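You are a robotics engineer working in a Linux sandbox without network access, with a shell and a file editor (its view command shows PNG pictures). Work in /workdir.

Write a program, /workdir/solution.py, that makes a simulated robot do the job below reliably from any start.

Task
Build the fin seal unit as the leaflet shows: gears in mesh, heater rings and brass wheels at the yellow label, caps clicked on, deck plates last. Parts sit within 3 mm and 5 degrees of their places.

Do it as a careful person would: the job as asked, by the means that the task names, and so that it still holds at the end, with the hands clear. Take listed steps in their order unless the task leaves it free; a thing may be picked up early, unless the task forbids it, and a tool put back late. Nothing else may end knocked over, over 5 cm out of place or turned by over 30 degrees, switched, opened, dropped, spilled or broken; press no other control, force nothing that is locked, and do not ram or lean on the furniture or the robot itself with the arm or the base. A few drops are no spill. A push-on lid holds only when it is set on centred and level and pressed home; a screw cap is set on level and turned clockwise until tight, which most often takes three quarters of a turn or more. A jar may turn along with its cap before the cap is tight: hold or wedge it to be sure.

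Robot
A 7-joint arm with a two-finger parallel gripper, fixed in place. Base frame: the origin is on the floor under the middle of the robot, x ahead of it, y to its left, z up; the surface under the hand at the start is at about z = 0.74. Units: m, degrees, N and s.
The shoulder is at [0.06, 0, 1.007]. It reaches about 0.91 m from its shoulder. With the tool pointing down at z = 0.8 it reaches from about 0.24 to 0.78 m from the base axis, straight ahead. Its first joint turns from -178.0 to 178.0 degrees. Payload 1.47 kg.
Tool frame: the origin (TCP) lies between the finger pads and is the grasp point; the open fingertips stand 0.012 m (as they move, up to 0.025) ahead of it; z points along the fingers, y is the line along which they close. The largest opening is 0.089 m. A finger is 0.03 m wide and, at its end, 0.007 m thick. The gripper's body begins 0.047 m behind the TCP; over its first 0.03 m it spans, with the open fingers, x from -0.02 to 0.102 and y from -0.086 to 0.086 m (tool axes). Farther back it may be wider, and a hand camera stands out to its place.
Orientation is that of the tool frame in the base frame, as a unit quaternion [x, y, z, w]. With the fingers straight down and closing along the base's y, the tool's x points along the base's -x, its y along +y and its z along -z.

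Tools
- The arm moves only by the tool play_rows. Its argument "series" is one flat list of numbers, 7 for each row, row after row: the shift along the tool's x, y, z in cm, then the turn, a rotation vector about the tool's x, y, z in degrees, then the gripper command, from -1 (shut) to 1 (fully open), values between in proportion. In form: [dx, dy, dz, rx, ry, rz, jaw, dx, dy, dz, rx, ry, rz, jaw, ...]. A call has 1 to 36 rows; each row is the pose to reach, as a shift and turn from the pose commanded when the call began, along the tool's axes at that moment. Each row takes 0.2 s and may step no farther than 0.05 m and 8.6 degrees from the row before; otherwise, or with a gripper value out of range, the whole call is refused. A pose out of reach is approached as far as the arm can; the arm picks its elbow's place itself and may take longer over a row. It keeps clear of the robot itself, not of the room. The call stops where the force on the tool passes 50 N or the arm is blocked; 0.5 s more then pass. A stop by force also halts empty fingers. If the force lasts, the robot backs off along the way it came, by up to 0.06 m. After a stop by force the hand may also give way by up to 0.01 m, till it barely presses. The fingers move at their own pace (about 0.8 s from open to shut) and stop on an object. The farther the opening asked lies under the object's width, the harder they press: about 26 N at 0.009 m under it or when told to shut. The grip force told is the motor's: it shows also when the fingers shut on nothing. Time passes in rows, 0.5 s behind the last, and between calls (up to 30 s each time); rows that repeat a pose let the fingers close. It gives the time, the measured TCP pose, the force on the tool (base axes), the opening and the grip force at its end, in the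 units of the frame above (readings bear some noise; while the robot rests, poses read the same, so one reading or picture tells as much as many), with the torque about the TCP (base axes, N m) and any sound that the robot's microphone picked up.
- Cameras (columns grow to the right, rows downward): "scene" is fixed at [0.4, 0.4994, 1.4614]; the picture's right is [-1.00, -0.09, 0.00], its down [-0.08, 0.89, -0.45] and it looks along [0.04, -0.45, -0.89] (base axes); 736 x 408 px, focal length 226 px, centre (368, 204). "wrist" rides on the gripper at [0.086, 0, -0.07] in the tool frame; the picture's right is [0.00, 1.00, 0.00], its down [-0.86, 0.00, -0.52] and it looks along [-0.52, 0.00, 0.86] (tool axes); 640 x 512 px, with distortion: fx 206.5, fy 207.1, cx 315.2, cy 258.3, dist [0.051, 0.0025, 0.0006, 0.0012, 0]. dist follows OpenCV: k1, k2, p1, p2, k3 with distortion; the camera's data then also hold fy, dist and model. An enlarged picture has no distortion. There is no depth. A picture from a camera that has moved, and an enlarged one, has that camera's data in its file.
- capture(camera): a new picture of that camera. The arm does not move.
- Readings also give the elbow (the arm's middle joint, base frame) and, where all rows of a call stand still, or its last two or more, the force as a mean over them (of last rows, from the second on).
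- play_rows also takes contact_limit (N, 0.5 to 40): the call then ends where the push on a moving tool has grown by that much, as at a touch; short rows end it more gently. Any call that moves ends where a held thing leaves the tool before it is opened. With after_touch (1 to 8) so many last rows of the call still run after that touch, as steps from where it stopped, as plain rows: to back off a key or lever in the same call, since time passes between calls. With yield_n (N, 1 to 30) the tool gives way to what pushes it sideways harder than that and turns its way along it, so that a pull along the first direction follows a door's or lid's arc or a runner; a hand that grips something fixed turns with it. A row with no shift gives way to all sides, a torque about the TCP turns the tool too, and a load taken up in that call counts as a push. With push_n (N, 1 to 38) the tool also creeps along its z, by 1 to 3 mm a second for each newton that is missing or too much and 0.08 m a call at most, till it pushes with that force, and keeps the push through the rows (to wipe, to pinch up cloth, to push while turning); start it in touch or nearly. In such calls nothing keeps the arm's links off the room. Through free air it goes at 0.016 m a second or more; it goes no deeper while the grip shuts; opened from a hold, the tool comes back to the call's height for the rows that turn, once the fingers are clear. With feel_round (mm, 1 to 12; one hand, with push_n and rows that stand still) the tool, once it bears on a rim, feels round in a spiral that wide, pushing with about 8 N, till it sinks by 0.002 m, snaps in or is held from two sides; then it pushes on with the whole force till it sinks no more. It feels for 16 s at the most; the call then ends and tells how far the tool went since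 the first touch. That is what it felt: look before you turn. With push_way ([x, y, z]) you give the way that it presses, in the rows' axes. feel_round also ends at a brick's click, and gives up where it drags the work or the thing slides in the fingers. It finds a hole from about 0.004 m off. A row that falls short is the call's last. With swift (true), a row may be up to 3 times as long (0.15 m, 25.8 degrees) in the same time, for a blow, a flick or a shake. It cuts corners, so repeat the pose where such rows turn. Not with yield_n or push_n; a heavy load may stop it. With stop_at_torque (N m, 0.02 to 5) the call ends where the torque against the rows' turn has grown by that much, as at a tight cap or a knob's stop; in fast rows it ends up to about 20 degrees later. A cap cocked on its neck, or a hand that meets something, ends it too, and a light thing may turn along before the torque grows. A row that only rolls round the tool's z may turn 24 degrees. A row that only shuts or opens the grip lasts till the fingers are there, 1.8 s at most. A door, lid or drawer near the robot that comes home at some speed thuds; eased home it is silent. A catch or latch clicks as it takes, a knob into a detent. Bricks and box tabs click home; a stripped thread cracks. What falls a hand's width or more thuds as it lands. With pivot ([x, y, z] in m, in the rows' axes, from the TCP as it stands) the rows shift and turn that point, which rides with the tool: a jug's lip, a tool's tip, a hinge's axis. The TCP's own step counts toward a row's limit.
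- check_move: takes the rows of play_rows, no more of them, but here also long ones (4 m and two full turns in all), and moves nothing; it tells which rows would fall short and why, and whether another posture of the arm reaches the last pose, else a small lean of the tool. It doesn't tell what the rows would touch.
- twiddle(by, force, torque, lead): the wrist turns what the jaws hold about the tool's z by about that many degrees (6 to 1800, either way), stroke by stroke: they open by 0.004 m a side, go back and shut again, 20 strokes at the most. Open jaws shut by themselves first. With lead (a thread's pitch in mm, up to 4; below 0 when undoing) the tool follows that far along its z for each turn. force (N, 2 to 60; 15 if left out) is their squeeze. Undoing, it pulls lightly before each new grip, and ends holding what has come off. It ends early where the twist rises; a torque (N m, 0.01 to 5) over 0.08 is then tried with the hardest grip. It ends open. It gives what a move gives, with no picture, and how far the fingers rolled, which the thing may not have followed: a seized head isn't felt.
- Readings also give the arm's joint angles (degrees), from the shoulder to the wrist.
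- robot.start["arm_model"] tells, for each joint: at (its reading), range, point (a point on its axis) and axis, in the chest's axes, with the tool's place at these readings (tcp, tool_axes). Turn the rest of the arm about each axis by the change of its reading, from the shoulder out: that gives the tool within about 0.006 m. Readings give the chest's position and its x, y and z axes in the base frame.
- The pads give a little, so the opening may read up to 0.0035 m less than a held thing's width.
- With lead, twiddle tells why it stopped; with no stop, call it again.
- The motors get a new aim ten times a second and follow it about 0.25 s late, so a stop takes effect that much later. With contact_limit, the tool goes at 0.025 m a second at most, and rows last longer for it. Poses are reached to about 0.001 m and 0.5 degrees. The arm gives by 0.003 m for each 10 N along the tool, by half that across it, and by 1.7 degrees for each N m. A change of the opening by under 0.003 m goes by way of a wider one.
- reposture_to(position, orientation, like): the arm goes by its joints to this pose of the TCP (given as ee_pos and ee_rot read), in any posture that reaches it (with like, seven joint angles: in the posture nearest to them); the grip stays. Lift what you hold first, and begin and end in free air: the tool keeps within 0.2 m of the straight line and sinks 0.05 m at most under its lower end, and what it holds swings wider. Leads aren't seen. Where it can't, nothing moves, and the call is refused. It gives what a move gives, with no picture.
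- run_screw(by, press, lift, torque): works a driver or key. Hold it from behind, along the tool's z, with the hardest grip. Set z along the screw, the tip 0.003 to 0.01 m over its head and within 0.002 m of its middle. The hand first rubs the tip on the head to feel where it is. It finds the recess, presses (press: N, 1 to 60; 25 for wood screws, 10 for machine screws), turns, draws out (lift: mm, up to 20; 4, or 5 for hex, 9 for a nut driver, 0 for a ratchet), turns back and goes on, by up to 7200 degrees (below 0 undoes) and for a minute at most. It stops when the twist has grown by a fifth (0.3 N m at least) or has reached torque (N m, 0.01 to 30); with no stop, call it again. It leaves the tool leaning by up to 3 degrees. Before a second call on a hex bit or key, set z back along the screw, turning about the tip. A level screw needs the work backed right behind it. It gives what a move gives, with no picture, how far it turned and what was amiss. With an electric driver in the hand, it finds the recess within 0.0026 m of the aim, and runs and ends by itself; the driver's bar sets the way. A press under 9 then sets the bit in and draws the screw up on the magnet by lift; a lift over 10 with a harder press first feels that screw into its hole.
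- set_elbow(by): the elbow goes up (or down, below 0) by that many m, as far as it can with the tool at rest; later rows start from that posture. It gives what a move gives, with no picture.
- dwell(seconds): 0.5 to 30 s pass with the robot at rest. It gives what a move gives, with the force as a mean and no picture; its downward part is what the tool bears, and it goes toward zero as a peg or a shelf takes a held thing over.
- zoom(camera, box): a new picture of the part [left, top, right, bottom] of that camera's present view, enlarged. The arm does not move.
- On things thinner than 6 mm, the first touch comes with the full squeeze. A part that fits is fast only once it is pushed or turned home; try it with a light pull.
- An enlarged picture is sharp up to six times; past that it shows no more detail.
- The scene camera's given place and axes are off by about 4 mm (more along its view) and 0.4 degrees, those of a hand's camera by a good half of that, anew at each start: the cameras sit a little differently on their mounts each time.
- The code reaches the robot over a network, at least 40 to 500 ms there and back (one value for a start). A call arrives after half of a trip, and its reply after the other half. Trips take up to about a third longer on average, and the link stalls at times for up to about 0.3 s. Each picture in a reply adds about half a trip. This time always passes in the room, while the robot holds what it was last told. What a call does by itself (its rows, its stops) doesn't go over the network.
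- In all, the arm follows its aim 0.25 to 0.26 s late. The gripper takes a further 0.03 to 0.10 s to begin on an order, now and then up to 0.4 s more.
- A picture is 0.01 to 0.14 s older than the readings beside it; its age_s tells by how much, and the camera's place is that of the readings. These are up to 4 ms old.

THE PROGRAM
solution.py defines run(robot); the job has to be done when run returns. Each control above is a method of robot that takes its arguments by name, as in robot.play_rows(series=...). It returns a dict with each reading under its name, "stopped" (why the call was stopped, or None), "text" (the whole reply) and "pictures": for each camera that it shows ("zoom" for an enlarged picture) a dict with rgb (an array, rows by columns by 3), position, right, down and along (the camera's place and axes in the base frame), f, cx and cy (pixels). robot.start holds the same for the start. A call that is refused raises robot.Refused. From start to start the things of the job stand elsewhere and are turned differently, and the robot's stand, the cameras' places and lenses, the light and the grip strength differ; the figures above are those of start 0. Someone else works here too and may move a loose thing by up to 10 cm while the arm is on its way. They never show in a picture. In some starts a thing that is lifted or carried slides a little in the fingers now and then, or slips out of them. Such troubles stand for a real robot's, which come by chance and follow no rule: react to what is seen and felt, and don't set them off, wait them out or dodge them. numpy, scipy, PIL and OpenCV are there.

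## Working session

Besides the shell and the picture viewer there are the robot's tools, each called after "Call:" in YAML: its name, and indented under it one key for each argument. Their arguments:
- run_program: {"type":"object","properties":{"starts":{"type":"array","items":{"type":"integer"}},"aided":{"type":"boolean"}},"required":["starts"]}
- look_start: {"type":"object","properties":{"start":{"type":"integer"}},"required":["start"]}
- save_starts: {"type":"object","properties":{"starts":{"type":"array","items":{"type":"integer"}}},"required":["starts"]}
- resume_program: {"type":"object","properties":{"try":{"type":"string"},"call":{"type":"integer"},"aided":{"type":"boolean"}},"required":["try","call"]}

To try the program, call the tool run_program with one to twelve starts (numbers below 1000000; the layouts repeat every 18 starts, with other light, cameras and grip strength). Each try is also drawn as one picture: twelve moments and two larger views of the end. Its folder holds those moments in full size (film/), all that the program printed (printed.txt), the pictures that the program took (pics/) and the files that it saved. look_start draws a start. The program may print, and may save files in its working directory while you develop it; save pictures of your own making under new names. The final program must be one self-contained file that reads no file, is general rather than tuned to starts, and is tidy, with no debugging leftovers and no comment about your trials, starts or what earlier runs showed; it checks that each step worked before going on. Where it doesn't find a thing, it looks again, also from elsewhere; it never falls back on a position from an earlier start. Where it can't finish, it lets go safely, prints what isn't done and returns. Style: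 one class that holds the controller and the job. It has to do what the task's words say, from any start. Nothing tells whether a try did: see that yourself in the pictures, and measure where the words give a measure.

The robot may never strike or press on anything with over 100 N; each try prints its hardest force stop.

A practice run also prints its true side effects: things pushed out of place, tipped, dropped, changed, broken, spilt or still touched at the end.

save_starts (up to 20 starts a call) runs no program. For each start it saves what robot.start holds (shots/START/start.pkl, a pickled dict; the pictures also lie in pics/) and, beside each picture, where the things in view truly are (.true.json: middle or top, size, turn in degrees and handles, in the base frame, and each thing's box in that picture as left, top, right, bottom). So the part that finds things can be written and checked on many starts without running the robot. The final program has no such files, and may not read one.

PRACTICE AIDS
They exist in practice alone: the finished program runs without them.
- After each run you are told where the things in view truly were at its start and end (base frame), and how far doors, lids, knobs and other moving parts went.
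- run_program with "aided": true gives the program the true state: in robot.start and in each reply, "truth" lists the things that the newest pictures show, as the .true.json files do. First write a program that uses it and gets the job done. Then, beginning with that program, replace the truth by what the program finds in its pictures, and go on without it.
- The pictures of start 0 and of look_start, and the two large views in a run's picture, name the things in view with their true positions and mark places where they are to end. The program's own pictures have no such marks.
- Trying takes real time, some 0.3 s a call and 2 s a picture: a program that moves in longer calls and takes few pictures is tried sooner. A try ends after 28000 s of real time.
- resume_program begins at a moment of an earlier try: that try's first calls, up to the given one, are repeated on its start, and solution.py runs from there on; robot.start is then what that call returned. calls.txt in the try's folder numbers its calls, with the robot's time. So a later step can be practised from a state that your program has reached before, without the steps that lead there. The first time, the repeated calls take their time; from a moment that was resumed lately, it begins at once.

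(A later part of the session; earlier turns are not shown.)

```bash
cd /workdir; ls -la solution.py; python3 -m py_compile solution.py && echo ok; ls -d runs/043*; cat dev/e36.py; grep -n -i -E "open\(|truth|debug|start [0-9]|trial" solution.py | head
```

```text
-rw-r--r-- 1 agent agent 112301 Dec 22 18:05 solution.py
ok
runs/043_start129
runs/043_start143
runs/043_start144
runs/043_start145
runs/043_start146
runs/043_start147
runs/043_start148
runs/043_start149
runs/043_start150
runs/043_start151
runs/043_start152
runs/043_start153
from off import *
# true end positions copied from the run's reply: base (x,y,turn), decks (x,y,turn), wheels, idler
R={131:((525,428,-54),[(503,411,126),(548,444,-54)],[(519,479),(478,449),(572,406),(532,377)],(545,442)),
132:((672,-30,-74),[(645,-38,106),(699,-22,-74)],[(635,6),(683,20),(660,-80),(708,-66)],(695,-23)),
133:((446,460,136),[(465,480,-44),(427,440,136)],[(496,447),(461,410),(396,473),(431,509)],(428,442)),
134:((648,-35,-89),[(620,-36,91),(676,-34,-89)],[(672,11),(622,10),(624,-80),(674,-79)],(673,-34)),
135:((729,-55,-98),[(756,-59,-98),(701,-51,82)],[(760,-14),(711,-7),(748,-103),(698,-96)],(754,-58)),
136:((639,-12,82),[(667,-16,-98),(611,-7,82)],[(657,-60),(608,-53),(670,29),(620,36)],(614,-8)),
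137:((622,-109,-92),[(594,-109,88),(650,-111,-92)],[(649,-65),(598,-63),(645,-155),(595,-153)],(646,-110)),
138:((699,-207,88),[(726,-209,-92),(670,-207,88)],[(672,-251),(722,-253),(675,-161),(725,-163)],(674,-207)),
139:((696,-74,-94),[(668,-72,87),(723,-76,-94)],[(724,-31),(674,-28),(718,-121),(668,-118)],(721,-76)),
140:((591,-118,-92),[(563,-117,88),(619,-119,-92)],[(567,-72),(617,-74),(565,-162),(615,-164)],(616,-119)),
141:((613,-35,-94),[(586,-34,86),(641,-38,-94)],[(592,12),(642,8),(635,-82),(585,-78)],(638,-37)),
142:((613,-138,-86),[(641,-137,-86),(585,-141,94)],[(634,-92),(585,-95),(591,-185),(641,-181)],(638,-137))}
for s,(b,decks,wheels,idler) in R.items():
    loc=lambda p:(complex(*p[:2])-complex(*b[:2]))*np.exp(-1j*np.radians(b[2]))
    d=[min(abs(loc(p)-1j*k*28.06) for k in (1,-1)) for p in decks]; a=[abs((p[2]-b[2]+90)%180-90) for p in decks]
    w=[min(abs(loc(p)-(x+1j*k*25)) for k in (1,-1)) for p,x in zip(wheels,(-45,-45,45,45))]
    print(s,'deck mm',np.round(d,1),'deg',a,'wheels',np.round(w,1),'idler',round(abs(loc(idler)-25j),1))
ims=[]
for s in R:
    fs=sorted(glob.glob(f'runs/042_start{s}/pics/*_zoom.png'))
    ims.append((np.array(Image.open(f'runs/042_start{s}/film.png').convert('RGB'))[400:600,960:1280],s))
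sheet(ims,'pics/a.png',4,0.7)
```

```bash
cd /workdir; ls runs/043_start143 runs/043_start143/film; python3 - <<'E'
from PIL import Image, ImageDraw
import glob
ds=sorted(glob.glob('runs/043_start*'))
print(Image.open(ds[0]+'/film.png').size)
E
for d in runs/043_start*; do echo "== $d"; cat $d/printed.txt | tail -15; done
```

```text
runs/043_start143:
calls.txt
film
film.png
pics
printed.txt
solution.py

runs/043_start143/film:
00_0s.png
01_33s.png
02_74s.png
03_96s.png
04_124s.png
05_178s.png
06_222s.png
07_310s.png
08_386s.png
09_479s.png
10_660s.png
11_729s.png
(1280, 1000)
== runs/043_start129
Attempt 1: the steel gear is not between the fingers.
The fin seal unit is built.
== runs/043_start143
Attempt 1: the steel gear does not lie as it was seen.
Attempt 1: the spacer slipped out of the fingers.
The fin seal unit is built.
== runs/043_start144
Attempt 1: the steel gear slipped out of the fingers.
Attempt 1: the spacer slipped out of the fingers.
Attempt 1: the green wheel does not lie as it was seen.
The fin seal unit is built.
== runs/043_start145
The fin seal unit is built.
== runs/043_start146
Attempt 1: the steel gear does not lie as it was seen.
The fin seal unit is built.
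== runs/043_start147
Attempt 1: the heater ring does not lie as it was seen.
Attempt 1: the spacer slipped out of the fingers.
The fin seal unit is built.
== runs/043_start148
The fin seal unit is built.
== runs/043_start149
The fin seal unit is built.
== runs/043_start150
Attempt 1: the steel gear does not lie as it was seen.
Attempt 1: the heater ring sits badly in the fingers.
Attempt 1: the deck plate slipped out of the fingers.
The fin seal unit is built.
== runs/043_start151
Attempt 1: the deck plate slipped out of the fingers.
The fin seal unit is built.
== runs/043_start152
Attempt 1: the idler does not lie as it was seen.
Attempt 2: the idler slipped out of the fingers.
Attempt 1: the deck plate slipped out of the fingers.
Attempt 1: the fingers cannot get at the deck plate.
Attempt 2: the fingers met something beside the deck plate.
Attempt 3: the fingers met something beside the deck plate.
The fin seal unit is built.
== runs/043_start153
Attempt 1: the heater ring is not between the fingers.
The fin seal unit is built.
```

View /workdir/runs/043_start152/film.png

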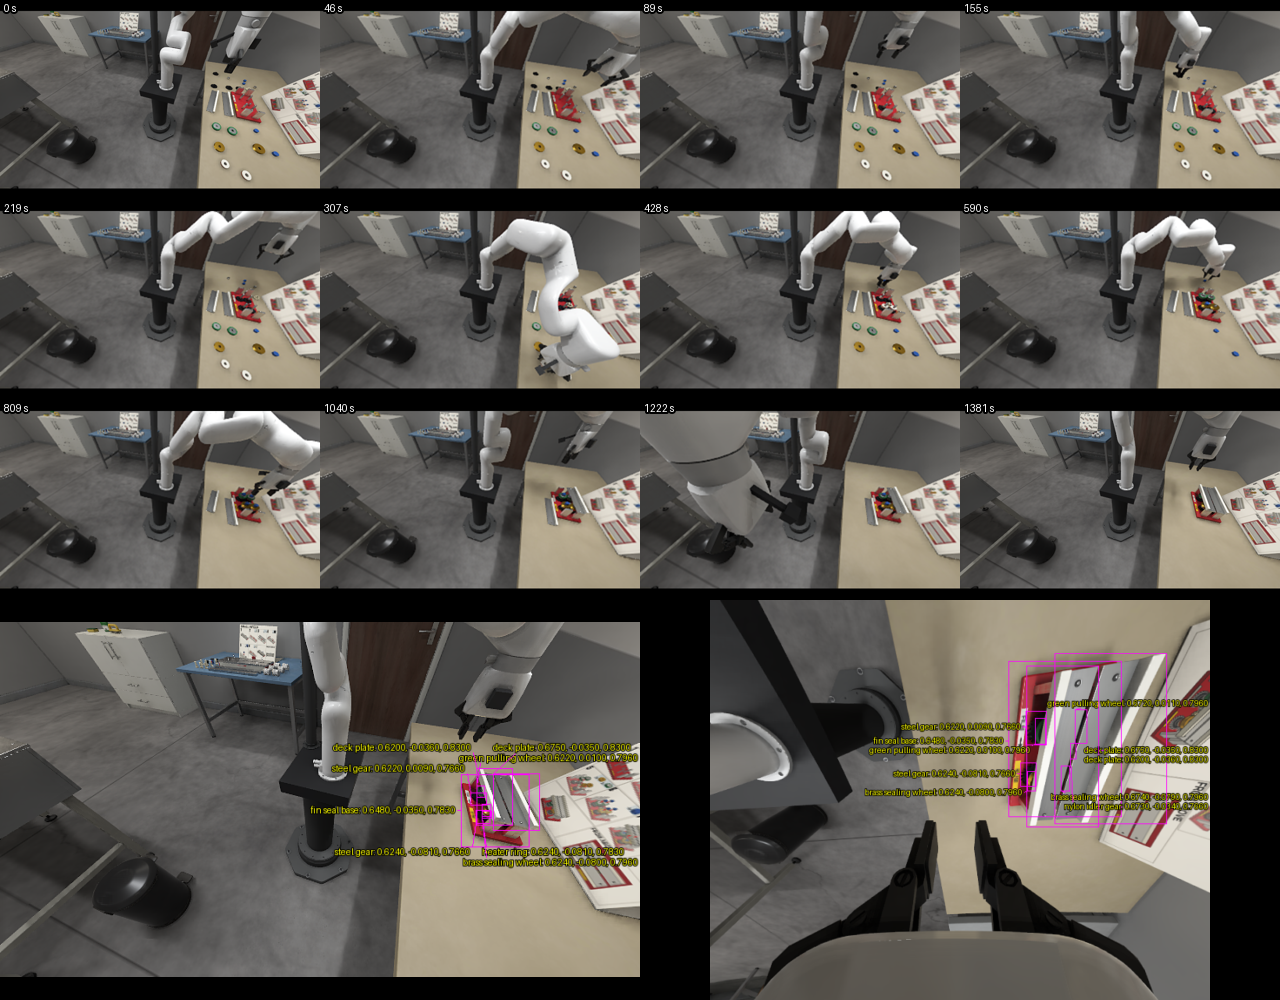

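```bash
cd /workdir; cmp solution.py runs/043_start143/solution.py && echo same; python3 - <<'E'
from PIL import Image, ImageDraw
import glob
ds=sorted(glob.glob('runs/043_start*'))
W,H=640,355
S=Image.new('RGB',(W*3,H*4))
for i,d in enumerate(ds):
    f=sorted(glob.glob(d+'/film/11_*.png'))[0]
    im=Image.open(f).convert('RGB').resize((W,H))
    ImageDraw.Draw(im).text((4,4),d[-3:],fill='yellow')
    S.paste(im,((i%3)*W,(i//3)*H))
S.save('/tmp/end043.png')
E
```

```text
same
```

View /tmp/end043.png

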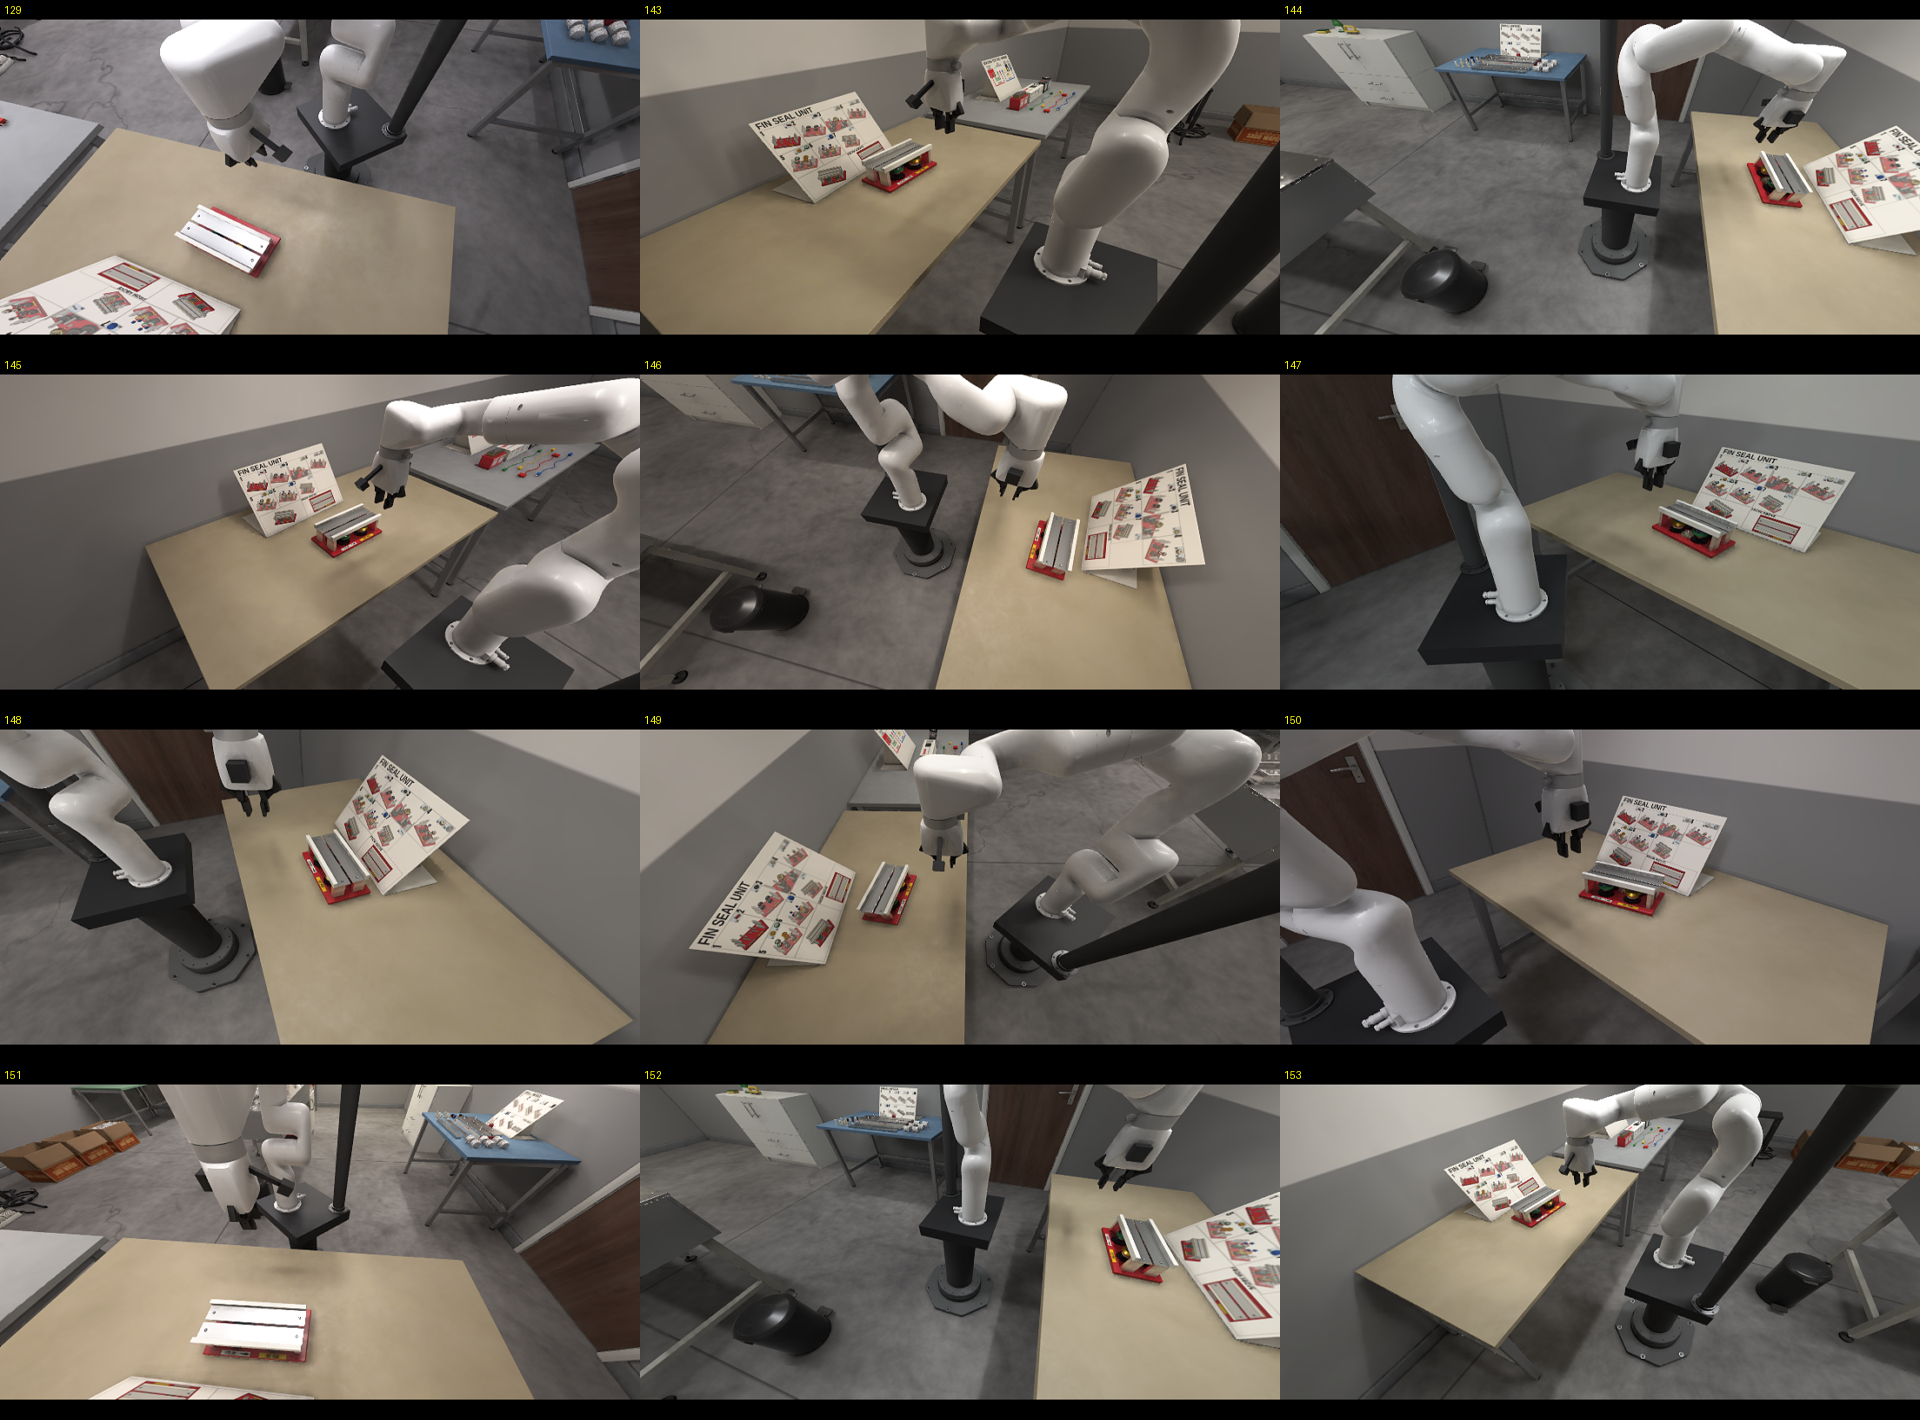

